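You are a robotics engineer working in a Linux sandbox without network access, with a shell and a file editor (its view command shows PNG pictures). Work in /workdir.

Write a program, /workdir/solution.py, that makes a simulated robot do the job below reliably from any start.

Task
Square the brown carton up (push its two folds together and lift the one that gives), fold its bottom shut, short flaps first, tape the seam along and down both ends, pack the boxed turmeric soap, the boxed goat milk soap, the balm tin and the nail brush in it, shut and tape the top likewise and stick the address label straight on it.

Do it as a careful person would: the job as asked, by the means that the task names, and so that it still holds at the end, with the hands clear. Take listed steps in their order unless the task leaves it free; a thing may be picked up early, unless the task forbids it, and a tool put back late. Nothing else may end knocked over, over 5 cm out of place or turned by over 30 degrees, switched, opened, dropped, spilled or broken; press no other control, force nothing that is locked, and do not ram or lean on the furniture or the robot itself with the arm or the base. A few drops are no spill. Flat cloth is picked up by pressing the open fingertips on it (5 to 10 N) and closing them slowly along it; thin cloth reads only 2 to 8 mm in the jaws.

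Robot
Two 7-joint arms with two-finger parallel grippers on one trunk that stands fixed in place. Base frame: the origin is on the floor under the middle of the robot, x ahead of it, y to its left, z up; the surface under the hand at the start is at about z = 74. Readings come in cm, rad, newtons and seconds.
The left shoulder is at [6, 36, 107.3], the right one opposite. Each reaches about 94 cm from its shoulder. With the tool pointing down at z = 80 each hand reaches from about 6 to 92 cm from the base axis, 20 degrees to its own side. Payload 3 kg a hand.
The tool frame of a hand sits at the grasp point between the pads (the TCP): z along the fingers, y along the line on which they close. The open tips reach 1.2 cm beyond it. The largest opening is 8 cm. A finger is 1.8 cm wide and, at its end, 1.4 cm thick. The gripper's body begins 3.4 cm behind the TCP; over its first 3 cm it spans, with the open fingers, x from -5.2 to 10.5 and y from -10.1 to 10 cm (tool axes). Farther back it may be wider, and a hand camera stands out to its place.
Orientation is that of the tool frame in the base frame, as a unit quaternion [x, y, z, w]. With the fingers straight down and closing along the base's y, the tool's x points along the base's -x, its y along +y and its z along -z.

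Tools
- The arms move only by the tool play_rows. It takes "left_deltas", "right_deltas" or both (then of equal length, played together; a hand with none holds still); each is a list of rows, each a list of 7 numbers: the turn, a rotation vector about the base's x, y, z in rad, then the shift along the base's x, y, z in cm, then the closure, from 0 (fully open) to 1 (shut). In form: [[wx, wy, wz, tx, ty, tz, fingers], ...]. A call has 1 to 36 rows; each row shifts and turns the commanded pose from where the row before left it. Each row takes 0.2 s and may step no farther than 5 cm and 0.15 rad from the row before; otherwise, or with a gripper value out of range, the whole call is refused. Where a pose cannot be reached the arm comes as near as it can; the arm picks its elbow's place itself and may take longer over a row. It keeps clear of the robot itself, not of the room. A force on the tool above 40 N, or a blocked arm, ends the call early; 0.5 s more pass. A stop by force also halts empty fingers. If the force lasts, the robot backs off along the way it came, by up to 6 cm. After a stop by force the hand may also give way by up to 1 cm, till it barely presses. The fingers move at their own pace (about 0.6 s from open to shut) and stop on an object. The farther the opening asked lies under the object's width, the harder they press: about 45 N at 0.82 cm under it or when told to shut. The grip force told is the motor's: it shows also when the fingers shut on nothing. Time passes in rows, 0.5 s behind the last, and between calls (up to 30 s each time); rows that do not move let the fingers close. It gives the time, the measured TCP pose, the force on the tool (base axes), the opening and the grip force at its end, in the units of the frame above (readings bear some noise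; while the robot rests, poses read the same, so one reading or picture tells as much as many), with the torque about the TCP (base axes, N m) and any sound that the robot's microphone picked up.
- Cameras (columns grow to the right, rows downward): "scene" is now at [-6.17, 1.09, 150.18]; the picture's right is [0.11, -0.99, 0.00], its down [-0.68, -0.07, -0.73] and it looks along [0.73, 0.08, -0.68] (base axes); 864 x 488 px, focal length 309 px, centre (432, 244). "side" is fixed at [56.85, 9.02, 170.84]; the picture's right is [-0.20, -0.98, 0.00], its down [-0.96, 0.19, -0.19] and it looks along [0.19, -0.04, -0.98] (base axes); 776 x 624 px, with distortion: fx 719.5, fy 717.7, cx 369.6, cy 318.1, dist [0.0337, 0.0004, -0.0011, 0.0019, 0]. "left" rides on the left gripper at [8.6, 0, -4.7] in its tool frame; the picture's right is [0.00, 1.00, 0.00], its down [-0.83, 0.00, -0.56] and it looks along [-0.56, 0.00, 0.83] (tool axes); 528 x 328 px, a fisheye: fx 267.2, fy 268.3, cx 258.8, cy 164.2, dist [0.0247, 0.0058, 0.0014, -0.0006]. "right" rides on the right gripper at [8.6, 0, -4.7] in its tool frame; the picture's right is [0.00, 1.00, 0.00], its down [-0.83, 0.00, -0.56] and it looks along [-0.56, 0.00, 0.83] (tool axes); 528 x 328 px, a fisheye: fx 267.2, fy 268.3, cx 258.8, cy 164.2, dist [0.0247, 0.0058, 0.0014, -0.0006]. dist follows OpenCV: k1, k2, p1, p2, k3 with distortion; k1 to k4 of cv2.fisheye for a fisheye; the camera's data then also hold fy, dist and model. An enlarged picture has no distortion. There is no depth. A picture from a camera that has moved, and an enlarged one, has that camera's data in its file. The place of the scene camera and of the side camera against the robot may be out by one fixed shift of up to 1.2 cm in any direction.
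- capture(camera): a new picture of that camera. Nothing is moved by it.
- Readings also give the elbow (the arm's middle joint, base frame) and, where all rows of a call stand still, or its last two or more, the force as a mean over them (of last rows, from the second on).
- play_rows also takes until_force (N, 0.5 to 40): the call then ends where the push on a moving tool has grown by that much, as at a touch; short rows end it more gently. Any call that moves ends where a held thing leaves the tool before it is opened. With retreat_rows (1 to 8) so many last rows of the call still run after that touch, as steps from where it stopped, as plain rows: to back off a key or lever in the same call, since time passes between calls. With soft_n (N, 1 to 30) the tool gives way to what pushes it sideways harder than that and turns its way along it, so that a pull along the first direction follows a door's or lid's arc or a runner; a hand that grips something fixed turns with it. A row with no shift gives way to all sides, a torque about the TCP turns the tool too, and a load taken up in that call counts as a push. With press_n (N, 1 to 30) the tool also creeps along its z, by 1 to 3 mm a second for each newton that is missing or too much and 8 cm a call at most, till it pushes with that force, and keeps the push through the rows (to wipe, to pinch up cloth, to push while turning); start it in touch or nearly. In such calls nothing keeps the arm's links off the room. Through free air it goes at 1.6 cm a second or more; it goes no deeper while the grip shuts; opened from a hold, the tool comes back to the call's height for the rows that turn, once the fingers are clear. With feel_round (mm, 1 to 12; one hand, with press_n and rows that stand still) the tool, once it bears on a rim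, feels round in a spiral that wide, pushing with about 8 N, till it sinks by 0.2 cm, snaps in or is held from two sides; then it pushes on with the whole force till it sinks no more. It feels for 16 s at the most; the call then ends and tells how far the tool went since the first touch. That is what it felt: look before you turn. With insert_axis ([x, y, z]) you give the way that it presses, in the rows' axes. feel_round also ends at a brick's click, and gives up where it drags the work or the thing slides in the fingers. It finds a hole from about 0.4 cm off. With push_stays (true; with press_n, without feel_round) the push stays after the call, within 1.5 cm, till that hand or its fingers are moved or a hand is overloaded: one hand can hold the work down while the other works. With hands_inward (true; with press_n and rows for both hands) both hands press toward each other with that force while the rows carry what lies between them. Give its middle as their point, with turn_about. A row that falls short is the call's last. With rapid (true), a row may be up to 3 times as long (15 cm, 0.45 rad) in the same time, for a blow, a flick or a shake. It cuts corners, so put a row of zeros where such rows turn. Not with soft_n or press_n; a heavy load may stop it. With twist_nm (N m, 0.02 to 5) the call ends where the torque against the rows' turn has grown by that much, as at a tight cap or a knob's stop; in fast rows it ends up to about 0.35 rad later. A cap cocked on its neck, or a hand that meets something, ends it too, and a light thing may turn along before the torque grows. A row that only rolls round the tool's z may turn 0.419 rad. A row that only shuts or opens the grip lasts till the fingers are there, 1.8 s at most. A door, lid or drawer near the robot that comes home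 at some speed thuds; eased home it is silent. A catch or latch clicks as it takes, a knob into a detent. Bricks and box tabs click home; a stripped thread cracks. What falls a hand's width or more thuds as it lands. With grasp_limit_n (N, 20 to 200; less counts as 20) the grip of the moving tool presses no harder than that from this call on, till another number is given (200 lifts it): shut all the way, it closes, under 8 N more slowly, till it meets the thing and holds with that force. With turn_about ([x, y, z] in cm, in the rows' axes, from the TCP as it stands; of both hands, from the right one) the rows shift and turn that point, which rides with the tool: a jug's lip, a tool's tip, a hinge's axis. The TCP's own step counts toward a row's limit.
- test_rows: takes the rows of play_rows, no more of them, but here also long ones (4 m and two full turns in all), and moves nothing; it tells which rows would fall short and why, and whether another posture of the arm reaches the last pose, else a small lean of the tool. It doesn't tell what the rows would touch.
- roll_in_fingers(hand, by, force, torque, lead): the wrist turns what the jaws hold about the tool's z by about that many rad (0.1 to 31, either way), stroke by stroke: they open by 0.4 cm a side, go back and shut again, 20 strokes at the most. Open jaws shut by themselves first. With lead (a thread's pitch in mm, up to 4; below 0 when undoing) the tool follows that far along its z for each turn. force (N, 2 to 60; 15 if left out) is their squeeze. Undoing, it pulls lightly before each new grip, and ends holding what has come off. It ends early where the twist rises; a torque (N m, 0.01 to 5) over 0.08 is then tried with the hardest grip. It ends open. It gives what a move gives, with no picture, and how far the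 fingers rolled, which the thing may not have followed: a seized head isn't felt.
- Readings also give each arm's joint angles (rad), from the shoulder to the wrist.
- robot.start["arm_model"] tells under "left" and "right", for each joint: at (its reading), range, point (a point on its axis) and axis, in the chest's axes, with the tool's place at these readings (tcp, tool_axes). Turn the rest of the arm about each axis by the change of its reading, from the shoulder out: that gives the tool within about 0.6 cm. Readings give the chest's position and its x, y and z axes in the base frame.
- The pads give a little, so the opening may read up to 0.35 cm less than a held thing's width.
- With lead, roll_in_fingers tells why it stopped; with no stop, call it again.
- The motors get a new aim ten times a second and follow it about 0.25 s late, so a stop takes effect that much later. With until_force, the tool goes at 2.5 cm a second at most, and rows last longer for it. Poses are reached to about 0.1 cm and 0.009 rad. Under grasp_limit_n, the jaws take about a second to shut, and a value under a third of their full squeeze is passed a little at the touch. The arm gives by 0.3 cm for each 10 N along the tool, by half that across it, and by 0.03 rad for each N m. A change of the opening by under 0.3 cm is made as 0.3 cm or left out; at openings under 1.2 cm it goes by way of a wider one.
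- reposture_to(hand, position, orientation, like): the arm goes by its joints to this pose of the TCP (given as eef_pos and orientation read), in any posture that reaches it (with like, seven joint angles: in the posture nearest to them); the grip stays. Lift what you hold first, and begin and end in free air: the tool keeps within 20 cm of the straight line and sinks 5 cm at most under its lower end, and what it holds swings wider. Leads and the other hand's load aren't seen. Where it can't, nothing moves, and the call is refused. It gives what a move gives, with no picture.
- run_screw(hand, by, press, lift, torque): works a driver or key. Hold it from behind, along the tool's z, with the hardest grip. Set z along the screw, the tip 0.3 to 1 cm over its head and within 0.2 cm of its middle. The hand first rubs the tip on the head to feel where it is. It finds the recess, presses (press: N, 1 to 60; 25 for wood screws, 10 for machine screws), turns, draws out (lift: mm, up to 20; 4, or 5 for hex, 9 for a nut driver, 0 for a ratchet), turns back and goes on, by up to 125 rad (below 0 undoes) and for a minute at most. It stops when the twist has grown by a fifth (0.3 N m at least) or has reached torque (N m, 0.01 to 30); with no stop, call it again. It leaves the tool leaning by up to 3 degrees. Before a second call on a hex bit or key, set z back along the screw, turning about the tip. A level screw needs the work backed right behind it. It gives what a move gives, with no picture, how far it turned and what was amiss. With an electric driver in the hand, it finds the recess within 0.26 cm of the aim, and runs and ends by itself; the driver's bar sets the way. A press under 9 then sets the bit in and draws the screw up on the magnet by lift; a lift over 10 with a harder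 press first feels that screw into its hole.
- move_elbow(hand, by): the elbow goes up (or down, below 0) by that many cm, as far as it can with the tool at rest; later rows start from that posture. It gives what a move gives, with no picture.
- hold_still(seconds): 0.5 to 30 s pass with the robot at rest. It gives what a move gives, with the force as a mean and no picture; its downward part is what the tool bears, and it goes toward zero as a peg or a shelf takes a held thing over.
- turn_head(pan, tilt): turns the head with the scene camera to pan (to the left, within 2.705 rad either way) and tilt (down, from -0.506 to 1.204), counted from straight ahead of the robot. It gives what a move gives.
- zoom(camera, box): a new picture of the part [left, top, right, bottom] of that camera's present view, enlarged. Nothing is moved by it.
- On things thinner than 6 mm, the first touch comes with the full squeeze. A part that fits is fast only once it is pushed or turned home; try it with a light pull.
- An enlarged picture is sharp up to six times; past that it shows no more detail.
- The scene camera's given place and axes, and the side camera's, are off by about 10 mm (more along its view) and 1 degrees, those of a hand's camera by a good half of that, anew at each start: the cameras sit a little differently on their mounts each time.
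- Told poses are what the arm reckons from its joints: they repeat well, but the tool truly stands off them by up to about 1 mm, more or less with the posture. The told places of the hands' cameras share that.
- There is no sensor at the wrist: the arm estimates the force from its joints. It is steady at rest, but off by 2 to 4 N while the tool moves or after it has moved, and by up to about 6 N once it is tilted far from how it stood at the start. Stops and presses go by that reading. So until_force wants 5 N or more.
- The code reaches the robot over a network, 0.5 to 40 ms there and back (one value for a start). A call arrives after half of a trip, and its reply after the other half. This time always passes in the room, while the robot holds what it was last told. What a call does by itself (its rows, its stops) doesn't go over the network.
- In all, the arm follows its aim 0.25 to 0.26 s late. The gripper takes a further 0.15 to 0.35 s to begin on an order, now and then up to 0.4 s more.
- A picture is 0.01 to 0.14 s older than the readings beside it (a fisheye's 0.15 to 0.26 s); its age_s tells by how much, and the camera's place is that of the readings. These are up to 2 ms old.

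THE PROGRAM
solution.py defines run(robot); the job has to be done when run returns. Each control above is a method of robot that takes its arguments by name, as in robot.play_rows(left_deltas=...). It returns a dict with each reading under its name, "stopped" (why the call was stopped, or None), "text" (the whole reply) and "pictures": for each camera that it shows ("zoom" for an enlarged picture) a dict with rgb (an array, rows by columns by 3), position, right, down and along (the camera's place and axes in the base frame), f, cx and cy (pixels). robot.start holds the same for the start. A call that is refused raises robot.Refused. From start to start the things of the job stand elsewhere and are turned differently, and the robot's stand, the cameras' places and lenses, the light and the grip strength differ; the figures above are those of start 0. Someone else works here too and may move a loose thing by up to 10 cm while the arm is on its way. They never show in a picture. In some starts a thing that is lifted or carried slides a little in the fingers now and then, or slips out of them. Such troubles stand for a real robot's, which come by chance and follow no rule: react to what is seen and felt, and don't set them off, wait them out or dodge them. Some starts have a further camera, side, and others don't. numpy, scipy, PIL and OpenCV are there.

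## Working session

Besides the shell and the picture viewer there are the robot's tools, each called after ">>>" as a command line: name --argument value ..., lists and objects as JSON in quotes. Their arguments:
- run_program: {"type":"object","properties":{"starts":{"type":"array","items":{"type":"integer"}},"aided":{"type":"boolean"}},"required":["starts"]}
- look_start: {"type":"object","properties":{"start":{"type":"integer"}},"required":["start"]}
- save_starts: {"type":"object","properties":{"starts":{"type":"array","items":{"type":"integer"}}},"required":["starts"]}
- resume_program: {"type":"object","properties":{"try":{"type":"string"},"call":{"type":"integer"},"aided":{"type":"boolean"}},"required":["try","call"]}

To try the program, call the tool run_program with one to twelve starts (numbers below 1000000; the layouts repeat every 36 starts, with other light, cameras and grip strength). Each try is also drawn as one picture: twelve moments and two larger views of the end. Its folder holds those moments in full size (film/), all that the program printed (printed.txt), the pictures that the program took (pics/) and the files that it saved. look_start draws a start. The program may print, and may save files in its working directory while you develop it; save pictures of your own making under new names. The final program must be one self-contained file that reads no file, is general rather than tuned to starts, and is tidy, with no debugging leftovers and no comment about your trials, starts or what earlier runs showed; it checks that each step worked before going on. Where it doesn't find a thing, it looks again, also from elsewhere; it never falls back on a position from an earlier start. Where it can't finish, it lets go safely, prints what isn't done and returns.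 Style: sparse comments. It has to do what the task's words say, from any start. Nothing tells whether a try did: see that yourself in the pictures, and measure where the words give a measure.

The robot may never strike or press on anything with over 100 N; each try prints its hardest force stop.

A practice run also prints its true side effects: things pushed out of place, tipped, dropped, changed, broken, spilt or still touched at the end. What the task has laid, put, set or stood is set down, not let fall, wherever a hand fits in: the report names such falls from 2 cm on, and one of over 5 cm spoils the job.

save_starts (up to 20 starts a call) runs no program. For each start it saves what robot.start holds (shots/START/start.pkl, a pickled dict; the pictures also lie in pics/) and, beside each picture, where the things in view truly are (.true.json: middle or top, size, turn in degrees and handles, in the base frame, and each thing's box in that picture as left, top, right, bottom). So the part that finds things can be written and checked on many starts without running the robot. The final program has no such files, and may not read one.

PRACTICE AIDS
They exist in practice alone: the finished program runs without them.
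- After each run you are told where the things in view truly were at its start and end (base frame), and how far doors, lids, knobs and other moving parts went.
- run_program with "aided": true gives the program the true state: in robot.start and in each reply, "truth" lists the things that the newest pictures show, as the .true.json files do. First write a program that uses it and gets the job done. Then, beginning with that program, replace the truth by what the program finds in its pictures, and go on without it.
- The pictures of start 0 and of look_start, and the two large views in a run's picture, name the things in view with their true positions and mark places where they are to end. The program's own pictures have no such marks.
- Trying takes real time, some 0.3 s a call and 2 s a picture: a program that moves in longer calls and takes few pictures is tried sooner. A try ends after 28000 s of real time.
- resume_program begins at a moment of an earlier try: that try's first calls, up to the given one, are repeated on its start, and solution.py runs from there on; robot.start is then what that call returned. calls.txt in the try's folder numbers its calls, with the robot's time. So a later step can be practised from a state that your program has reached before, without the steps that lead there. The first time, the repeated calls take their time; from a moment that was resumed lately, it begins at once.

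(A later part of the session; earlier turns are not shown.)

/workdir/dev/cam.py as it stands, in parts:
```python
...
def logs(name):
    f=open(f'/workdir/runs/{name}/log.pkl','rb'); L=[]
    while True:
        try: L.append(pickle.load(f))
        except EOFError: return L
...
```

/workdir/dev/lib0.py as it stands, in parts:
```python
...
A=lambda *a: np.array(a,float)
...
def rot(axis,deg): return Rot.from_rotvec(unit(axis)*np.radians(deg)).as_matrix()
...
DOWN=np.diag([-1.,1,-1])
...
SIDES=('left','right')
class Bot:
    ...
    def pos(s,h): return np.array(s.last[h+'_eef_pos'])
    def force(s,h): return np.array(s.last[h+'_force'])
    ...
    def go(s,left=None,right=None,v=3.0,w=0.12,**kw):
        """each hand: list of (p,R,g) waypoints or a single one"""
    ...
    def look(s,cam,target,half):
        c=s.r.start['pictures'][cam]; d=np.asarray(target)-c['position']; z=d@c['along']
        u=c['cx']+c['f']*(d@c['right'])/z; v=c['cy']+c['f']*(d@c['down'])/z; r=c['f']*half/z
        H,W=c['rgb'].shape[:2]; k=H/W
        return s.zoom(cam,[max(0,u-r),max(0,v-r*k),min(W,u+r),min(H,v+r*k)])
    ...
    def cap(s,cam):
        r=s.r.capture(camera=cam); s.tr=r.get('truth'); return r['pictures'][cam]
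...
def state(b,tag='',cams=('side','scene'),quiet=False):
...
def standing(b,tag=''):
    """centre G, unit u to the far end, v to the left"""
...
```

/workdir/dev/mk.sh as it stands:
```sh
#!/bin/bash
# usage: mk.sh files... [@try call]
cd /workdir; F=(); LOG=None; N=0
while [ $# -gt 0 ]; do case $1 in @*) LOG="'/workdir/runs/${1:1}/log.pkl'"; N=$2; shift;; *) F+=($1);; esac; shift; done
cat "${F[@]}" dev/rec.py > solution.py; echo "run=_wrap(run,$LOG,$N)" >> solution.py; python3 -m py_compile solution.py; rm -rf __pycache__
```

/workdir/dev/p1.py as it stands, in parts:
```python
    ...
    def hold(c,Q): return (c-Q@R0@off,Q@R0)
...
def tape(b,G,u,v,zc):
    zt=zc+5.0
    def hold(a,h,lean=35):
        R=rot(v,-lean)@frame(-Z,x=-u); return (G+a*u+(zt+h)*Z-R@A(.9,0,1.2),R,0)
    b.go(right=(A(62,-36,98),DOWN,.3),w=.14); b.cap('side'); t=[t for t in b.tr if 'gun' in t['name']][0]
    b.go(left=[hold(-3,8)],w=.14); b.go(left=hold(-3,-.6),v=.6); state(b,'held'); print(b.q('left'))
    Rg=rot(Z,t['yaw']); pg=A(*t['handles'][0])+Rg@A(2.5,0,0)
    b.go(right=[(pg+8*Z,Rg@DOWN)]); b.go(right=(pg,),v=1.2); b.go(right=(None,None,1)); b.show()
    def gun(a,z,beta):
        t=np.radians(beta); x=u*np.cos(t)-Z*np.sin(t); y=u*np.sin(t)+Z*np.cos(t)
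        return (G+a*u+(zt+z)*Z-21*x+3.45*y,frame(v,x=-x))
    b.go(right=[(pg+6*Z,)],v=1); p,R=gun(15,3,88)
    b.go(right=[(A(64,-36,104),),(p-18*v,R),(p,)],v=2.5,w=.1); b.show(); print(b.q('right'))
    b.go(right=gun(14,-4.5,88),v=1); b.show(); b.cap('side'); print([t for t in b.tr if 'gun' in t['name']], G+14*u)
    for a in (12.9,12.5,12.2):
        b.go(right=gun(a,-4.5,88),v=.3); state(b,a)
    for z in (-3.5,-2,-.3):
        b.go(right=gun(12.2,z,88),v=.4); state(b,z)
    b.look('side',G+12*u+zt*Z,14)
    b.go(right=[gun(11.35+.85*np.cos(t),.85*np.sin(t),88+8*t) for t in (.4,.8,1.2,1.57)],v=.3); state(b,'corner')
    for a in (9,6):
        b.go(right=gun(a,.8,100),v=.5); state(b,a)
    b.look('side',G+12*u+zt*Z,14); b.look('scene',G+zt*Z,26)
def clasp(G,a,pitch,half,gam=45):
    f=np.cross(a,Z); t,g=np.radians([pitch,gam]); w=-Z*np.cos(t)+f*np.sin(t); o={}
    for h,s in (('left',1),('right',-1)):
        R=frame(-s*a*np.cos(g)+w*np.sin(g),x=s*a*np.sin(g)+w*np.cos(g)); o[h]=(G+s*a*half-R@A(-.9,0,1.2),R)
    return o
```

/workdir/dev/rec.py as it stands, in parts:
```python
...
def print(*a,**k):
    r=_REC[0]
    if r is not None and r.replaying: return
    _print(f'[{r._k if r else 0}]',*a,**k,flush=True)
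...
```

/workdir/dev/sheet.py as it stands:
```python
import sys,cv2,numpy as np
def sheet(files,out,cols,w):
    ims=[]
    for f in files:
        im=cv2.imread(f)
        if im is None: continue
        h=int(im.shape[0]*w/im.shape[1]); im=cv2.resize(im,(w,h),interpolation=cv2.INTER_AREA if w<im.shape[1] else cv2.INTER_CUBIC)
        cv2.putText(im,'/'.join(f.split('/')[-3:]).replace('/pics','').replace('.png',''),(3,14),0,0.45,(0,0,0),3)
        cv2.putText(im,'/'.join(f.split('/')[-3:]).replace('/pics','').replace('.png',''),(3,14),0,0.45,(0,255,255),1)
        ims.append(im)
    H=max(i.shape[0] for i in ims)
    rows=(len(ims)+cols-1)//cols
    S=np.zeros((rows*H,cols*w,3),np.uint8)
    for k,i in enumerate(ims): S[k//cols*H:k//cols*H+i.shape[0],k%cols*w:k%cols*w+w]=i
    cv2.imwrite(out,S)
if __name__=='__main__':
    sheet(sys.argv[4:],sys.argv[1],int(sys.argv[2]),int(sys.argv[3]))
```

View /workdir/dev/s.png

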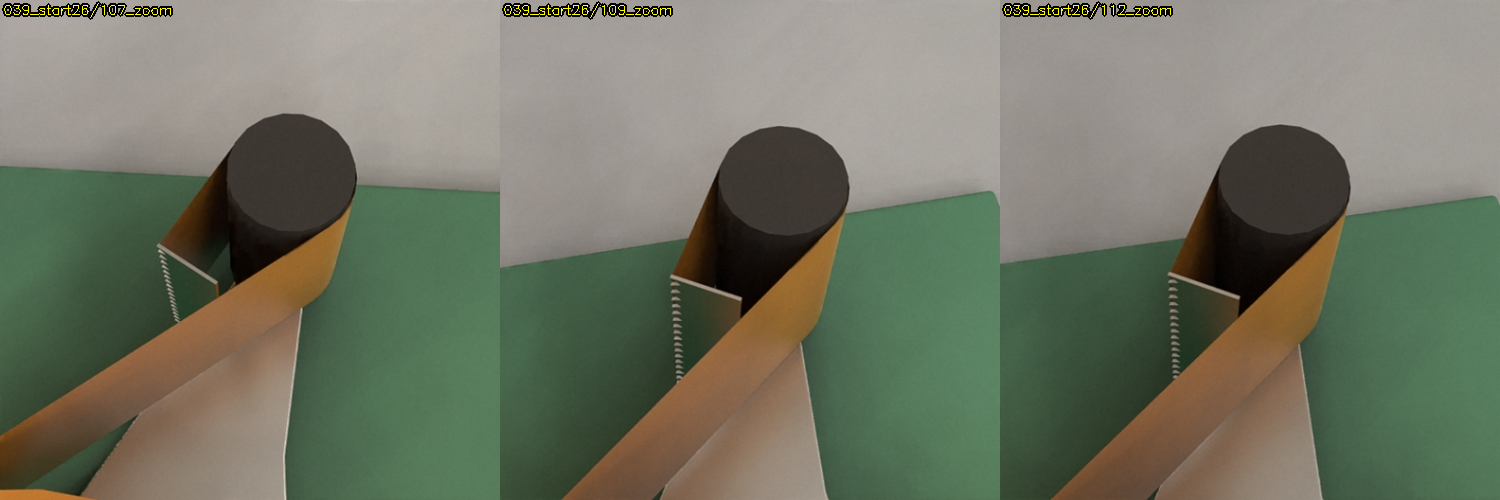

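```bash
cd /workdir; python3 - <<'E'
import sys; sys.path.insert(0,'dev')
from cam import *
from scipy.spatial.transform import Rotation as Rot
np.set_printoptions(precision=2,suppress=True,linewidth=150)
L=logs('037_start26')
for i in (73,74,75,76):
    n,kw,r=L[i]
    if n=='play_rows':
        print(i,r['left_eef_pos'],Rot.from_quat(r['left_orientation']).as_matrix()[:,2],r['left_force'],r['left_ft_torque'])
print(L[74][2]['text'])
for i in range(80,103):
    n,kw,r=L[i]
    if n=='play_rows': print(i,r['right_eef_pos'],Rot.from_quat(r['right_orientation']).as_matrix()[:,0],r['right_force'],r['right_ft_torque'],r['right_width'],r['right_gripper_force'])
print(L[0]['arm_model']['left']['range'])
E
```

```text
73 [63.1, -3.4, 101.12] [ 0.55 -0.18 -0.82] [-1.8, -2.2, -1.5] [0.01, -0.18, 0.28]
74 [63.13, -3.47, 93.2] [ 0.55 -0.18 -0.82] [-3.0, -2.0, 9.3] [0.33, -0.26, 0.29]
76 [63.13, -3.46, 93.18] [ 0.55 -0.18 -0.82] [-3.3, -2.7, 9.4] [0.38, -0.3, 0.3]
t: 153.1
left_eef_pos: [63.13, -3.47, 93.2]
left_orientation: [0.15, 0.941, -0.049, 0.3]
left_force: [-3.0, -2.0, 9.3]
left_ft_torque: [0.33, -0.26, 0.29]
left_width: 7.94
left_gripper_force: 0.1
left_joint angles: [1.11, 0.529, -0.501, 2.051, 0.122, 0.042, 0.307]
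left_elbow: [19.39, 17.9, 130.91]
right_eef_pos: [61.9, -36.09, 98.0]
right_orientation: [-0.001, 1.0, -0.001, -0.002]
right_force: [-0.3, 0.9, 1.0]
right_ft_torque: [-0.06, -0.18, -0.09]
right_width: 5.63
right_gripper_force: 0.1
right_joint angles: [-0.082, 0.143, 0.082, 2.136, -0.017, 0.866, 0.01]
right_elbow: [18.62, -36.42, 137.41]
left joints allow a turn about the tool's z of: [4.887, -2.443]
chest position: [-0.03, 0.0, 107.3]
chest axes: [[1.0, 0.0, 0.0003], [0.0, 1.0, 0.0], [-0.0003, 0.0, 1.0]]
head pan, tilt: [0.213, 0.747]
80 [79.01, -20.46, 115.5] [-0.04  0.01  1.  ] [-3.8, 1.4, -2.9] [-0.24, 0.01, -0.51] 2.2 39.5
81 [82.55, -9.8, 115.6] [-0.04  0.01  1.  ] [-4.3, 3.4, -3.2] [-0.24, 0.0, -0.65] 2.2 40.2
82 [81.53, -9.44, 108.05] [-0.04  0.    1.  ] [-3.7, 3.2, -1.1] [-0.42, 0.03, -0.64] 2.2 40.1
84 [80.54, -9.15, 108.04] [-0.04  0.01  1.  ] [-1.9, 2.0, -0.6] [-0.4, -0.05, -0.4] 2.2 40.0
86 [80.09, -9.0, 107.93] [-0.04  0.01  1.  ] [-2.3, 1.6, -1.4] [-0.23, -0.05, -0.41] 2.2 40.4
88 [79.83, -8.94, 107.99] [-0.04  0.01  1.  ] [-1.5, 1.9, -2.2] [-0.12, -0.08, -0.42] 2.2 39.8
90 [79.82, -9.03, 109.04] [-0.04  0.01  1.  ] [-1.1, 2.9, -1.5] [-0.45, -0.17, -0.64] 2.2 40.0
92 [79.83, -8.93, 110.53] [-0.04  0.01  1.  ] [-2.1, 3.0, -1.8] [-0.38, -0.17, -0.69] 2.2 40.4
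94 [79.84, -8.97, 112.22] [-0.03  0.01  1.  ] [-3.1, 3.9, -0.6] [-0.51, -0.07, -0.8] 2.2 40.1
97 [83.3, -10.19, 112.3] [ 0.15 -0.06  0.99] [-3.2, 3.4, -0.8] [-0.62, -0.48, -0.79] 2.2 39.6
99 [81.08, -9.5, 112.82] [ 0.12 -0.05  0.99] [5.2, 1.8, 9.5] [-0.81, -1.15, -0.56] 2.31 40.4
101 [78.19, -8.54, 113.05] [ 0.11 -0.05  0.99] [6.4, 1.9, 10.6] [-0.77, -1.41, -0.37] 2.6 40.6
[[-2.86234, 2.86234], [-1.72788, 1.72788], [-2.86234, 2.86234], [0.10472, 3.03687], [-2.86234, 2.86234], [-0.57596, 3.12414], [-3.64774, 2.07694]]
```

```bash
cd /workdir; python3 - <<'E'
s=open('dev/p1.py').read()
i=s.index("    b.go(right=gun(14,-4.5,88),v=1)"); j=s.index("def clasp")
s=s[:i]+'''    def st(tag):
        T,_=state(b,tag,quiet=True); t=[t for t in b.tr if 'gun' in t['name']]
        c=T.get('inside') or {}; x=b.R['right']; m=Rot.from_quat(b.last['right_orientation']).as_matrix()
        F=b.force('right'); Fl=b.force('left')
        print(tag,'F',A(F@u,F@v,F[2]),'M %.2f'%(np.array(b.last['right_ft_torque'])@v),'w',b.last['right_width'],'Fl',A(Fl@u,Fl@v,Fl[2]),c.get('top'),c.get('yaw'),[round(T[k]['now']) for k in sorted(T) if 'bottom' in k],t and t[0]['foot_top_z'],[x['name'] for x in b.tr if 'tape' in x['name'] and 'gun' not in x['name'] and 'mat' not in x['name']])
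    b.go(right=gun(14,-5,88),left=hold(-3,-1.2),v=1); st('by')
    for a in (12.4,12,11.6):
        b.go(right=gun(a,-5,88),v=.3); st(a)
    for z in (-3.5,-2,0):
        b.go(right=gun(11.6,z,88),v=.4); st(z)
    b.go(right=[gun(11.7,.8,92),gun(11.4,1.2,96),gun(10.5,1.1,100)],v=.3); st('corner')
    for a in (9,7,5):
        b.go(right=gun(a,.9,100),v=.5); st(a)
    b.go(right=gun(5,3,100),v=.5); st('up')
    b.look('side',G+10*u+zt*Z,14); b.cap('left')
'''+s[j:]
open('dev/p1.py','w').write(s)
E
dev/mk.sh dev/lib0.py dev/p1.py @037_start26 81
```

```text
(no output)
```

>>> resume_program --try "037_start26" --call 81 --aided true

```text
start 26: the program ran to its end; ended at 189 s after 26 calls; force stops 0; side effects: order carton back bottom is still touched; order carton front bottom is still touched; picture: runs/040_start26/film.png
truly, at the start (base frame, cm): brown carton middle [68.6, -0.9, 74.2], turned -103.0 degrees; boxed turmeric soap middle [62.9, 23.7, 75.8], turned -96.0 degrees; brown carton inside top [64.5, 0.1, 81.8], turned -103.0 degrees; boxed goat milk soap middle [64.6, 35.6, 75.8], turned -91.0 degrees; balm tin middle [72.7, 21.8, 75.8], turned -98.0 degrees; nail brush middle [74.8, 33.6, 75.9], turned -104.0 degrees; address label middle [88.2, 23.1, 81.5], turned -93.0 degrees; brown carton back bottom flap middle [56.7, -13.5, 75.1], turned to 0.0 degrees (shut 90.0, open 0.0); brown carton front bottom flap middle [60.2, 1.1, 74.2], turned to 0.0 degrees (shut 90.0, open 0.0); brown carton right bottom flap middle [56.3, -17.0, 74.4], turned to -0.0 degrees (shut 90.0, open 0.0); brown carton left bottom flap middle [61.4, 4.4, 74.8], turned to 0.0 degrees (shut 90.0, open 0.0); brown carton back wall middle [65.1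, -15.5, 75.1], turned to 178.0 degrees (shut 90.0, open 0.0); brown carton left wall middle [69.4, 2.5, 74.8], turned to 2.0 degrees (shut 90.0, open 0.0); brown carton back top flap middle [73.5, -17.5, 75.1], turned to 0.0 degrees (shut 90.0, open 0.0); goods mat middle [68.9, 28.9, 74.2], turned -98.0 degrees; brown carton front top flap middle [77.0, -2.9, 74.2], turned to 0.0 degrees (shut 90.0, open 0.0)
truly, at the end (base frame, cm): brown carton middle [68.7, 2.9, 86.4], turned 162.0 degrees; boxed turmeric soap middle [62.9, 23.7, 75.8], turned -96.0 degrees; brown carton inside top [66.3, -4.3, 90.6], turned 162.0 degrees; boxed goat milk soap middle [64.6, 35.6, 75.8], turned -91.0 degrees; balm tin middle [72.7, 21.8, 75.8], turned -98.0 degrees; nail brush middle [74.8, 33.6, 75.9], turned -104.0 degrees; address label middle [88.2, 23.1, 81.5], turned -93.0 degrees; brown carton back bottom flap middle [64.5, -7.9, 92.0], turned to 78.8 degrees (shut 90.0, open 0.0); brown carton right bottom flap middle [59.0, -2.1, 90.8], turned to 90.0 degrees (shut 90.0, open 0.0); brown carton front bottom flap middle [67.6, -0.6, 91.8], turned to 81.8 degrees (shut 90.0, open 0.0); brown carton back wall middle [63.3, -11.4, 86.4], turned to 92.6 degrees (shut 90.0, open 0.0); brown carton left bottom flap middle [73.1, -6.4, 90.6], turned to 93.8 degrees (shut 90.0, open 0.0); brown carton right wall middle [55.4, -0.7, 86.4], turned to 87.4 degrees (shut 90.0, open 0.0); brown carton left wall middle [76.6, -7.8, 86.4], turned to 87.4 degrees (shut 90.0, open 0.0); brown carton right top flap middle [55.4, -0.7, 78.2], turned to 0.1 degrees (shut 90.0, open 0.0); brown carton back top flap middle [63.3, -11.4, 77.8], turned to 0.9 degrees (shut 90.0, open 0.0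)
truly, parts that move: brown carton back bottom flap turns from 90 (shut) to 0 (open) degrees: 0 at the start, 0 to 84.5 on the way, 78.8 at the end; brown carton front bottom flap turns from 90 (shut) to 0 (open) degrees: 0 at the start, 0 to 85.8 on the way, 81.8 at the end; brown carton right bottom flap turns from 90 (shut) to 0 (open) degrees: -0 at the start, -0 to 90 on the way, 90 at the end; brown carton left bottom flap turns from 90 (shut) to 0 (open) degrees: 0 at the start, 0 to 93.9 on the way, 93.8 at the end; brown carton back wall turns from 90 (shut) to 0 (open) degrees: 178 at the start, 92.6 to 178 on the way, 92.6 at the end; brown carton left wall turns from 90 (shut) to 0 (open) degrees: 2 at the start, 2 to 87.4 on the way, 87.4 at the end; brown carton back top flap turns from 90 (shut) to 0 (open) degrees: 0 at the start, 0 to 0.9 on the way, 0.9 at the end; brown carton front top flap turns from 90 (shut) to 0 (open) degrees: 0 at the start, 0 to 0 on the way, 0 at the end
[81]  t 169.5 | l [63.13 -3.46 93.16] F [-2.9 -2.8  8.6] w 7.96  | r [ 82.55  -9.8  115.6 ] F [-4.3  3.4 -3.2] w 2.2 
[81] [-0.09  0.64  0.33  1.38  1.63  1.05  1.04]
[83] by F [-4.47  2.12  3.3 ] M -0.18 w 0.0 Fl [-2.89 -1.15  7.8 ] [66.3, -4.3, 90.6] 162.0 [78, 81, 94, 90] [] []
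[85] 12.4 F [-4.57  2.09  2.1 ] M -0.22 w 0.0 Fl [-2.09 -1.    7.3 ] [66.3, -4.3, 90.6] 162.0 [78, 82, 94, 90] [] []
[87] 12 F [-4.69  2.47  1.4 ] M -0.17 w 0.0 Fl [-2.19 -1.03  7.4 ] [66.3, -4.3, 90.6] 162.0 [78, 82, 94, 90] [] []
[89] 11.6 F [-4.41  2.25  2.5 ] M -0.09 w 0.0 Fl [-1.87 -1.03  7.2 ] [66.3, -4.3, 90.6] 162.0 [78, 82, 94, 90] [] []
[91] -3.5 F [-3.31  1.76  3.2 ] M -0.12 w 0.0 Fl [-1.78 -1.    7.2 ] [66.3, -4.3, 90.6] 162.0 [78, 82, 94, 90] [] []
[93] -2 F [-4.82  2.85  2.  ] M -0.21 w 0.0 Fl [-2.54 -0.93  7.5 ] [66.3, -4.3, 90.6] 162.0 [78, 82, 94, 90] [] []
[95] 0 F [-3.78  2.56  1.8 ] M -0.11 w 0.0 Fl [-2.09 -1.    7.2 ] [66.3, -4.3, 90.6] 162.0 [79, 82, 94, 90] [] []
[97] corner F [-5.11  2.13  2.6 ] M -0.19 w 0.0 Fl [-2.03 -1.19  7.2 ] [66.3, -4.3, 90.6] 162.0 [79, 82, 94, 90] [] []
[99] 9 F [-4.06  2.78  3.6 ] M -0.14 w 0.0 Fl [-1.65 -1.06  6.9 ] [66.3, -4.3, 90.6] 162.0 [79, 82, 94, 90] [] []
[101] 7 F [-3.65  1.86  2.9 ] M -0.15 w 0.0 Fl [-1.75 -0.78  6.9 ] [66.3, -4.3, 90.6] 162.0 [79, 82, 94, 90] [] []
[103] 5 F [-4.6  2.5  2.1] M -0.09 w 0.0 Fl [-2.   -0.97  6.9 ] [66.3, -4.3, 90.6] 162.0 [79, 82, 94, 90] [] []
[105] up F [-3.69  1.64  1.  ] M -0.15 w 0.0 Fl [-2.22 -0.93  7.1 ] [66.3, -4.3, 90.6] 162.0 [79, 82, 94, 90] [] []
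```

```bash
cd /workdir; ls runs/040_start26/film; python3 dev/sheet.py dev/s.png 3 500 $(ls runs/040_start26/film/*.png | sed -n '1p;2p;3p;6p;9p;12p'); head -20 runs/040_start26/calls.txt; sed -n 72,84p runs/040_start26/calls.txt
```

```text
00_152s.png
01_152s.png
02_168s.png
03_168s.png
04_168s.png
05_177s.png
06_177s.png
07_188s.png
08_188s.png
09_188s.png
10_189s.png
11_189s.png
1 4.0 s play_rows
2 5.5 s play_rows
3 7.1 s play_rows
4 10.0 s play_rows
5 11.4 s play_rows
6 11.4 s capture
7 14.4 s play_rows
8 15.6 s play_rows
9 17.0 s play_rows
10 18.8 s play_rows
11 18.8 s capture
12 19.8 s play_rows
13 19.8 s capture
14 20.8 s play_rows
15 23.5 s play_rows
16 23.6 s capture
17 30.1 s hold_still
18 30.2 s capture
19 32.9 s play_rows
20 35.3 s play_rows
72 145.8 s capture
73 149.5 s play_rows
74 153.1 s play_rows
75 152.3 s capture
76 154.1 s play_rows
77 156.0 s play_rows
78 157.7 s play_rows
79 159.4 s play_rows
80 168.0 s play_rows
81 169.2 s play_rows
82 171.7 s play_rows
83 171.7 s capture
84 173.5 s play_rows
```

View /workdir/dev/s.png

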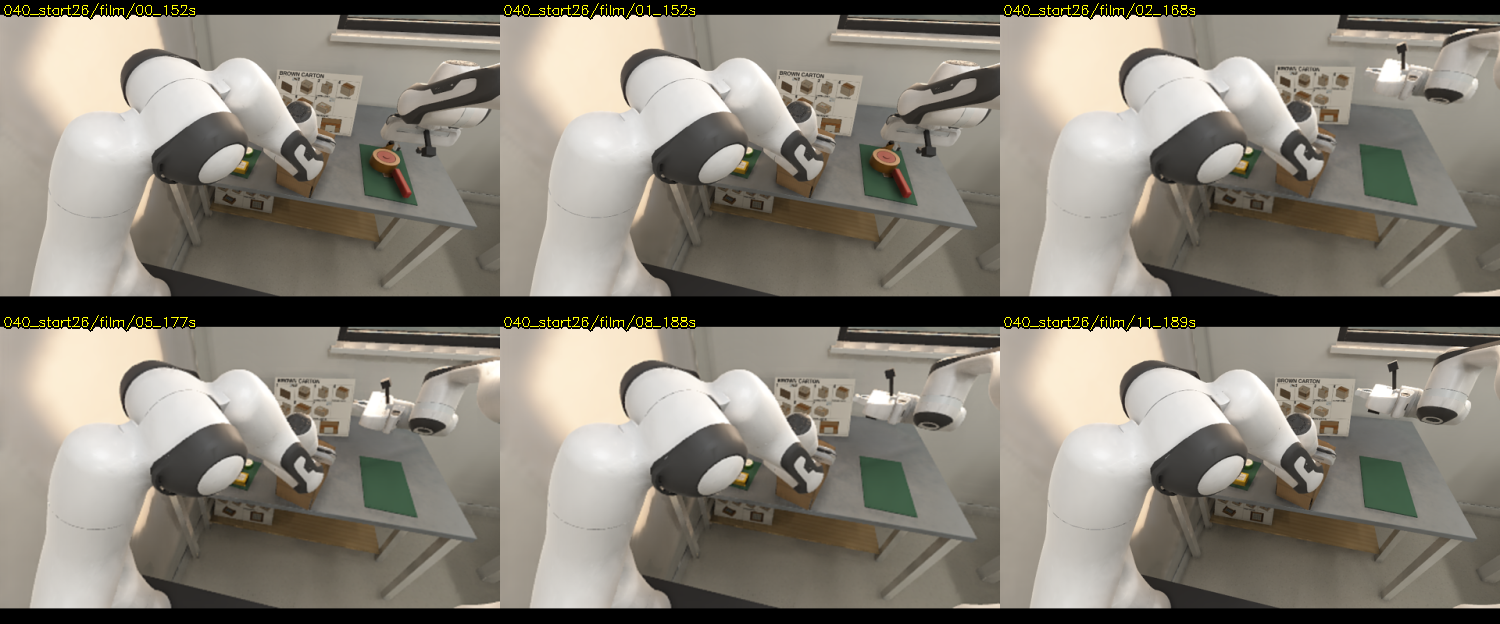

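```bash
cd /workdir; python3 - <<'E'
s=open('dev/p1.py').read()
i=s.index("    Rg=rot(Z,t['yaw']); pg="); j=s.index("    def gun(a,z,beta)")
s=s[:i]+'''    for h in SIDES: b.last=b.r.hold_still(seconds=.5)
    b.cap('side'); t=[t for t in b.tr if 'gun' in t['name']][0]; print(t)
    G,u,v=standing(b,'again')
    Rg=rot(Z,t['yaw']); pg=A(*t['handles'][0])+Rg@A(4,0,0)
    def gs(tag):
        for c in ('side','scene','right'):
            b.cap(c); t=[t for t in b.tr if 'gun' in t['name']]
            if t: break
        if not t: print(tag,'no gun',b.last['right_width']); return
        t=t[0]; R=b.R['right']; p=b.pos('right')
        print(tag,'handle',R.T@(A(*t['handles'][0])-p),'centre',R.T@(A(*t['centre'])-p),b.last['right_width'],b.last['right_gripper_force'],b.force('right'),b.last['right_ft_torque'])
    b.go(right=[(pg+8*Z,Rg@DOWN)]); b.go(right=(pg,),v=1.2); b.go(right=(None,None,1)); gs('grip')
'''+s[j:]
i=s.index("    b.go(right=[(pg+6*Z,)],v=1)"); j=s.index("    def st(tag)")
s=s[:i]+'''    b.go(right=[(pg+2*Z,)],v=.6); gs('lift'); b.last=b.r.hold_still(seconds=3); gs('wait')
    b.go(right=[(pg+6*Z,)],v=1); gs('lift'); p,R=gun(15,3,88)
    b.go(right=[(A(64,-36,104),)],v=2.5); gs('high'); p0,R0=b.p['right'],b.R['right']
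    S=Slerp([0,1],Rot.from_matrix([R0,R]))
    for k in (.25,.5,.75,1): b.go(right=(p0+(p-18*v-p0)*k,S(k).as_matrix()),v=2.5,w=.1); gs(k)
    b.go(right=(p,),v=2.5); gs('there')
'''+s[j:]
open('dev/p1.py','w').write(s)
E
dev/mk.sh dev/lib0.py dev/p1.py @037_start26 75
```

```text
(no output)
```

>>> resume_program --try "037_start26" --call 75 --aided true

```text
start 26: the program crashed; ended at 155 s after 3 calls; force stops 0; side effects: order carton back bottom is still touched; order carton front bottom is still touched; picture: runs/041_start26/film.png
truly, at the start (base frame, cm): brown carton middle [68.6, -0.9, 74.2], turned -103.0 degrees; boxed turmeric soap middle [62.9, 23.7, 75.8], turned -96.0 degrees; brown carton inside top [64.5, 0.1, 81.8], turned -103.0 degrees; boxed goat milk soap middle [64.6, 35.6, 75.8], turned -91.0 degrees; balm tin middle [72.7, 21.8, 75.8], turned -98.0 degrees; nail brush middle [74.8, 33.6, 75.9], turned -104.0 degrees; address label middle [88.2, 23.1, 81.5], turned -93.0 degrees; brown carton back bottom flap middle [56.7, -13.5, 75.1], turned to 0.0 degrees (shut 90.0, open 0.0); brown carton front bottom flap middle [60.2, 1.1, 74.2], turned to 0.0 degrees (shut 90.0, open 0.0); brown carton right bottom flap middle [56.3, -17.0, 74.4], turned to -0.0 degrees (shut 90.0, open 0.0); brown carton left bottom flap middle [61.4, 4.4, 74.8], turned to 0.0 degrees (shut 90.0, open 0.0); brown carton back wall middle [65.1, -15.5, 75.1], turned to 178.0 degrees (shut 90.0, open 0.0); brown carton left wall middle [69.4, 2.5, 74.8], turned to 2.0 degrees (shut 90.0, open 0.0); brown carton back top flap middle [73.5, -17.5, 75.1], turned to 0.0 degrees (shut 90.0, open 0.0); goods mat middle [68.9, 28.9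, 74.2], turned -98.0 degrees; brown carton front top flap middle [77.0, -2.9, 74.2], turned to 0.0 degrees (shut 90.0, open 0.0)
truly, at the end (base frame, cm): brown carton middle [68.8, 3.0, 86.4], turned 162.0 degrees; boxed turmeric soap middle [62.9, 23.7, 75.8], turned -96.0 degrees; brown carton inside top [66.4, -4.3, 90.6], turned 162.0 degrees; boxed goat milk soap middle [64.6, 35.6, 75.8], turned -91.0 degrees; balm tin middle [72.7, 21.8, 75.8], turned -98.0 degrees; nail brush middle [74.8, 33.6, 75.9], turned -104.0 degrees; address label middle [88.2, 23.1, 81.5], turned -93.0 degrees; brown carton back bottom flap middle [64.6, -7.8, 91.6], turned to 83.6 degrees (shut 90.0, open 0.0); brown carton right bottom flap middle [59.0, -2.1, 90.8], turned to 90.0 degrees (shut 90.0, open 0.0); brown carton front bottom flap middle [67.6, -0.6, 91.5], turned to 84.9 degrees (shut 90.0, open 0.0); brown carton back wall middle [63.4, -11.4, 86.4], turned to 92.6 degrees (shut 90.0, open 0.0); brown carton right wall middle [55.4, -0.8, 86.4], turned to 87.4 degrees (shut 90.0, open 0.0); brown carton left bottom flap middle [73.2, -6.3, 90.6], turned to 93.9 degrees (shut 90.0, open 0.0); brown carton left wall middle [76.7, -7.7, 86.4], turned to 87.4 degrees (shut 90.0, open 0.0); brown carton right top flap middle [55.5, -0.8, 78.2], turned to 0.1 degrees (shut 90.0, open 0.0); brown carton back top flap middle [63.4, -11.4, 77.8], turned to 0.5 degrees (shut 90.0, open 0.0)
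truly, parts that move: brown carton back bottom flap turns from 90 (shut) to 0 (open) degrees: 0 at the start, 0 to 83.6 on the way, 83.6 at the end; brown carton front bottom flap turns from 90 (shut) to 0 (open) degrees: 0 at the start, 0 to 84.9 on the way, 84.9 at the end; brown carton right bottom flap turns from 90 (shut) to 0 (open) degrees: -0 at the start, -0 to 90 on the way, 90 at the end; brown carton left bottom flap turns from 90 (shut) to 0 (open) degrees: 0 at the start, 0 to 93.9 on the way, 93.9 at the end; brown carton back wall turns from 90 (shut) to 0 (open) degrees: 178 at the start, 92.6 to 178 on the way, 92.6 at the end; brown carton left wall turns from 90 (shut) to 0 (open) degrees: 2 at the start, 2 to 87.4 on the way, 87.4 at the end; brown carton back top flap turns from 90 (shut) to 0 (open) degrees: 0 at the start, 0 to 0.5 on the way, 0.5 at the end; brown carton front top flap turns from 90 (shut) to 0 (open) degrees: 0 at the start, 0 to 0 on the way, 0 at the end
[75] held th 89.1 kB84 kT0 fB84 lB96 rB89 rT0 | in [65.7, -4.2, 90.6] 162.0 | c [68.0, 3.1, 86.4] 162.0 90 Fl [-3.  -2.   9.3] Fr [-0.3  0.9  1. ]
[75] [ 1.11  0.53 -0.5   2.05  0.12  0.04  0.31]
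Traceback (most recent call last):
  File "solution.py", line 318, in run
    _REC[0]=_Rec(robot,log,n); fn(_REC[0])
                               ~~^^^^^^^^^
  File "solution.py", line 193, in run
    tape(b,G,u,v,86.4)
    ~~~~^^^^^^^^^^^^^^
  File "solution.py", line 234, in tape
    b.cap('side'); t=[t for t in b.tr if 'gun' in t['name']][0]; print(t)
                     ~~~~~~~~~~~~~~~~~~~~~~~~~~~~~~~~~~~~~~~^^^
IndexError: list index out of range
```

```bash
cd /workdir; python3 - <<'E'
s=open('dev/p1.py').read()
s=s.replace("""    for h in SIDES: b.last=b.r.hold_still(seconds=.5)
    b.cap('side'); t=[t for t in b.tr if 'gun' in t['name']][0]; print(t)
""","""    t=find(b,'gun',('right','scene','side')); print(t)
""")
s+='''
def find(b,key,cams):
    for c in cams:
        b.cap(c); t=[t for t in b.tr if key in t['name']]
        if t: return t[0]
'''
open('dev/p1.py','w').write(s)
E
dev/mk.sh dev/lib0.py dev/p1.py @037_start26 75
```

```text
(no output)
```

>>> resume_program --try "037_start26" --call 75 --aided true

```text
start 26: the program crashed; ended at 153 s after 4 calls; force stops 0; side effects: order carton back bottom is still touched; order carton front bottom is still touched; picture: runs/042_start26/film.png
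truly, at the start (base frame, cm): brown carton middle [68.6, -0.9, 74.2], turned -103.0 degrees; boxed turmeric soap middle [62.9, 23.7, 75.8], turned -96.0 degrees; brown carton inside top [64.5, 0.1, 81.8], turned -103.0 degrees; boxed goat milk soap middle [64.6, 35.6, 75.8], turned -91.0 degrees; balm tin middle [72.7, 21.8, 75.8], turned -98.0 degrees; nail brush middle [74.8, 33.6, 75.9], turned -104.0 degrees; address label middle [88.2, 23.1, 81.5], turned -93.0 degrees; brown carton back bottom flap middle [56.7, -13.5, 75.1], turned to 0.0 degrees (shut 90.0, open 0.0); brown carton front bottom flap middle [60.2, 1.1, 74.2], turned to 0.0 degrees (shut 90.0, open 0.0); brown carton right bottom flap middle [56.3, -17.0, 74.4], turned to -0.0 degrees (shut 90.0, open 0.0); brown carton left bottom flap middle [61.4, 4.4, 74.8], turned to 0.0 degrees (shut 90.0, open 0.0); brown carton back wall middle [65.1, -15.5, 75.1], turned to 178.0 degrees (shut 90.0, open 0.0); brown carton left wall middle [69.4, 2.5, 74.8], turned to 2.0 degrees (shut 90.0, open 0.0); brown carton back top flap middle [73.5, -17.5, 75.1], turned to 0.0 degrees (shut 90.0, open 0.0); goods mat middle [68.9, 28.9, 74.2], turned -98.0 degrees; brown carton front top flap middle [77.0, -2.9, 74.2], turned to 0.0 degrees (shut 90.0, open 0.0)
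truly, at the end (base frame, cm): brown carton middle [68.8, 3.0, 86.4], turned 162.0 degrees; boxed turmeric soap middle [62.9, 23.7, 75.8], turned -96.0 degrees; brown carton inside top [66.4, -4.3, 90.6], turned 162.0 degrees; boxed goat milk soap middle [64.6, 35.6, 75.8], turned -91.0 degrees; balm tin middle [72.7, 21.8, 75.8], turned -98.0 degrees; nail brush middle [74.8, 33.6, 75.9], turned -104.0 degrees; address label middle [88.2, 23.1, 81.5], turned -93.0 degrees; brown carton back bottom flap middle [64.6, -7.8, 91.6], turned to 83.6 degrees (shut 90.0, open 0.0); brown carton right bottom flap middle [59.0, -2.1, 90.8], turned to 90.0 degrees (shut 90.0, open 0.0); brown carton front bottom flap middle [67.6, -0.6, 91.5], turned to 84.9 degrees (shut 90.0, open 0.0); brown carton back wall middle [63.4, -11.4, 86.4], turned to 92.6 degrees (shut 90.0, open 0.0); brown carton right wall middle [55.4, -0.8, 86.4], turned to 87.4 degrees (shut 90.0, open 0.0); brown carton left bottom flap middle [73.2, -6.3, 90.6], turned to 93.9 degrees (shut 90.0, open 0.0); brown carton left wall middle [76.7, -7.7, 86.4], turned to 87.4 degrees (shut 90.0, open 0.0); brown carton right top flap middle [55.5, -0.8, 78.2], turned to 0.1 degrees (shut 90.0, open 0.0); brown carton back top flap middle [63.4, -11.4, 77.8], turned to 0.5 degrees (shut 90.0, open 0.0)
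truly, parts that move: brown carton back bottom flap turns from 90 (shut) to 0 (open) degrees: 0 at the start, 0 to 83.6 on the way, 83.6 at the end; brown carton front bottom flap turns from 90 (shut) to 0 (open) degrees: 0 at the start, 0 to 84.9 on the way, 84.9 at the end; brown carton right bottom flap turns from 90 (shut) to 0 (open) degrees: -0 at the start, -0 to 90 on the way, 90 at the end; brown carton left bottom flap turns from 90 (shut) to 0 (open) degrees: 0 at the start, 0 to 93.9 on the way, 93.9 at the end; brown carton back wall turns from 90 (shut) to 0 (open) degrees: 178 at the start, 92.6 to 178 on the way, 92.6 at the end; brown carton left wall turns from 90 (shut) to 0 (open) degrees: 2 at the start, 2 to 87.4 on the way, 87.4 at the end; brown carton back top flap turns from 90 (shut) to 0 (open) degrees: 0 at the start, 0 to 0.5 on the way, 0.5 at the end; brown carton front top flap turns from 90 (shut) to 0 (open) degrees: 0 at the start, 0 to 0 on the way, 0 at the end
[75] held th 89.1 kB84 kT0 fB84 lB96 rB89 rT0 | in [65.7, -4.2, 90.6] 162.0 | c [68.0, 3.1, 86.4] 162.0 90 Fl [-3.  -2.   9.3] Fr [-0.3  0.9  1. ]
[75] [ 1.11  0.53 -0.5   2.05  0.12  0.04  0.31]
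[78] None
[79] again th 87.4 kB84 kT0 fB85 lB94 rB90 rT0 | in [66.4, -4.3, 90.6] 162.0 | c [68.8, 3.0, 86.4] 162.0 90 Fl [-3.  -2.   9.3] Fr [-0.3  0.9  1. ]
Traceback (most recent call last):
  File "solution.py", line 322, in run
    _REC[0]=_Rec(robot,log,n); fn(_REC[0])
                               ~~^^^^^^^^^
  File "solution.py", line 193, in run
    tape(b,G,u,v,86.4)
    ~~~~^^^^^^^^^^^^^^
  File "solution.py", line 235, in tape
    Rg=rot(Z,t['yaw']); pg=A(*t['handles'][0])+Rg@A(4,0,0)
             ~^^^^^^^
TypeError: 'NoneType' object is not subscriptable
```

```bash
cd /workdir; ls runs/042_start26/pics/*.png; python3 dev/sheet.py dev/s.png 3 500 $(ls runs/042_start26/pics/*.png | tail -4| head -3)
```

```text
runs/042_start26/pics/106_side.png
runs/042_start26/pics/107_right.png
runs/042_start26/pics/108_scene.png
runs/042_start26/pics/109_side.png
runs/042_start26/pics/110_side.png
```

View /workdir/dev/s.png

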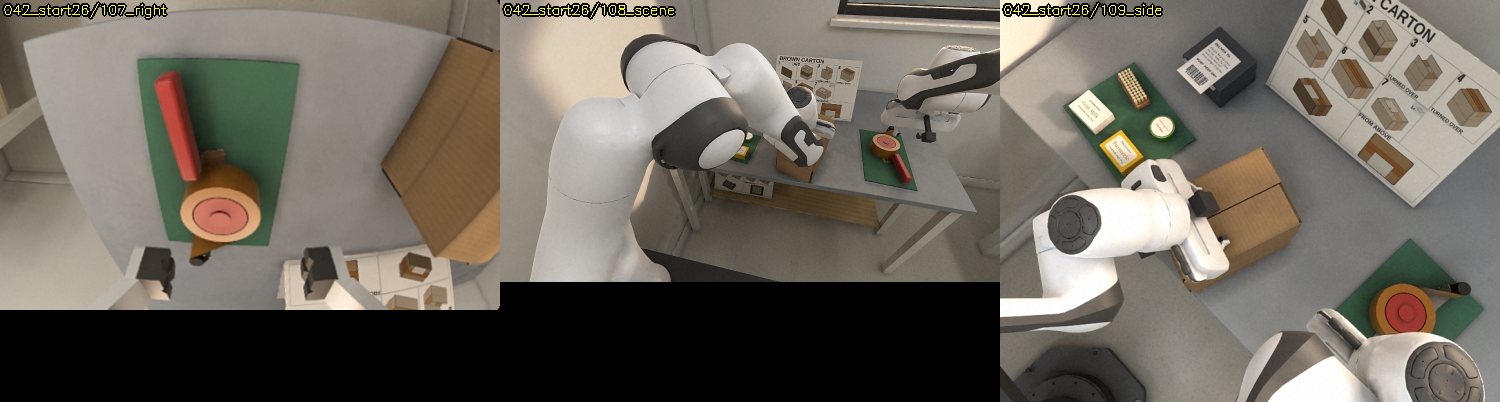

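```bash
cd /workdir; python3 - <<'E'
import sys; sys.path.insert(0,'dev')
from cam import *
L=logs('042_start26')
for i in range(72,len(L)):
    n,kw,r=L[i]
    if n=='capture': print(i,kw,[t['name'].replace('brown carton','C') for t in r.get('truth',[])])
L=logs('039_start26')
for i in range(76,len(L)):
    n,kw,r=L[i]
    if n=='zoom': print(i,kw,[t['name'].replace('brown carton','C') for t in r.get('truth',[])])
E
```

```text
72 {'camera': 'side'} ['C', 'boxed turmeric soap', 'C inside', 'boxed goat milk soap', 'balm tin', 'nail brush', 'address label', 'C front bottom flap', 'C right bottom flap', 'C left bottom flap', 'C back bottom flap', 'C right wall', 'C left wall', 'C front top flap', 'C back wall', 'red tape gun']
75 {'camera': 'side'} ['C', 'boxed turmeric soap', 'C inside', 'boxed goat milk soap', 'balm tin', 'nail brush', 'address label', 'C back bottom flap', 'C front bottom flap', 'C right bottom flap', 'C left bottom flap', 'C back wall', 'C right wall', 'C left wall', 'C right top flap', 'C back top flap']
76 {'camera': 'right'} ['C', 'boxed turmeric soap', 'C inside', 'boxed goat milk soap', 'balm tin', 'nail brush', 'address label', 'C back bottom flap', 'C right bottom flap', 'C front bottom flap', 'C back wall', 'C right wall', 'C left bottom flap', 'C left wall', 'C right top flap', 'C back top flap']
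77 {'camera': 'scene'} ['C', 'boxed turmeric soap', 'C inside', 'boxed goat milk soap', 'balm tin', 'nail brush', 'address label', 'C back bottom flap', 'C right bottom flap', 'C front bottom flap', 'C back wall', 'C right wall', 'C left bottom flap', 'C left wall', 'C right top flap', 'C back top flap']
78 {'camera': 'side'} ['C', 'boxed turmeric soap', 'C inside', 'boxed goat milk soap', 'balm tin', 'nail brush', 'address label', 'C back bottom flap', 'C right bottom flap', 'C front bottom flap', 'C back wall', 'C right wall', 'C left bottom flap', 'C left wall', 'C right top flap', 'C back top flap']
79 {'camera': 'side'} ['C', 'boxed turmeric soap', 'C inside', 'boxed goat milk soap', 'balm tin', 'nail brush', 'address label', 'C back bottom flap', 'C right bottom flap', 'C front bottom flap', 'C back wall', 'C right wall', 'C left bottom flap', 'C left wall', 'C right top flap', 'C back top flap']
77 {'camera': 'right', 'box': [195, 100, 325, 230]} ['C', 'boxed turmeric soap', 'C inside', 'boxed goat milk soap', 'balm tin', 'nail brush', 'address label', 'C back bottom flap', 'C right bottom flap', 'C front bottom flap', 'red tape gun', 'C back wall', 'C right wall', 'C left bottom flap', 'tape mat', 'C left wall']
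79 {'camera': 'right', 'box': [195, 100, 325, 230]} ['C', 'boxed turmeric soap', 'C inside', 'boxed goat milk soap', 'balm tin', 'nail brush', 'address label', 'C back bottom flap', 'C right bottom flap', 'C front bottom flap', 'red tape gun', 'C back wall', 'C right wall', 'C left bottom flap', 'tape mat', 'C left wall']
81 {'camera': 'right', 'box': [195, 100, 325, 230]} ['C', 'boxed turmeric soap', 'C inside', 'boxed goat milk soap', 'balm tin', 'nail brush', 'address label', 'C back bottom flap', 'C right bottom flap', 'C front bottom flap', 'red tape gun', 'C back wall', 'C right wall', 'C left bottom flap', 'tape mat', 'C left wall']
```

```bash
cd /workdir; python3 - <<'E'
s=open('dev/p1.py').read()
s=s.replace("""    t=find(b,'gun',('right','scene','side')); print(t)
""","")
s=s.replace("for c in ('side','scene','right'):","for c in ('side',):")
open('dev/p1.py','w').write(s)
E
dev/mk.sh dev/lib0.py dev/p1.py @037_start26 75
```

```text
(no output)
```

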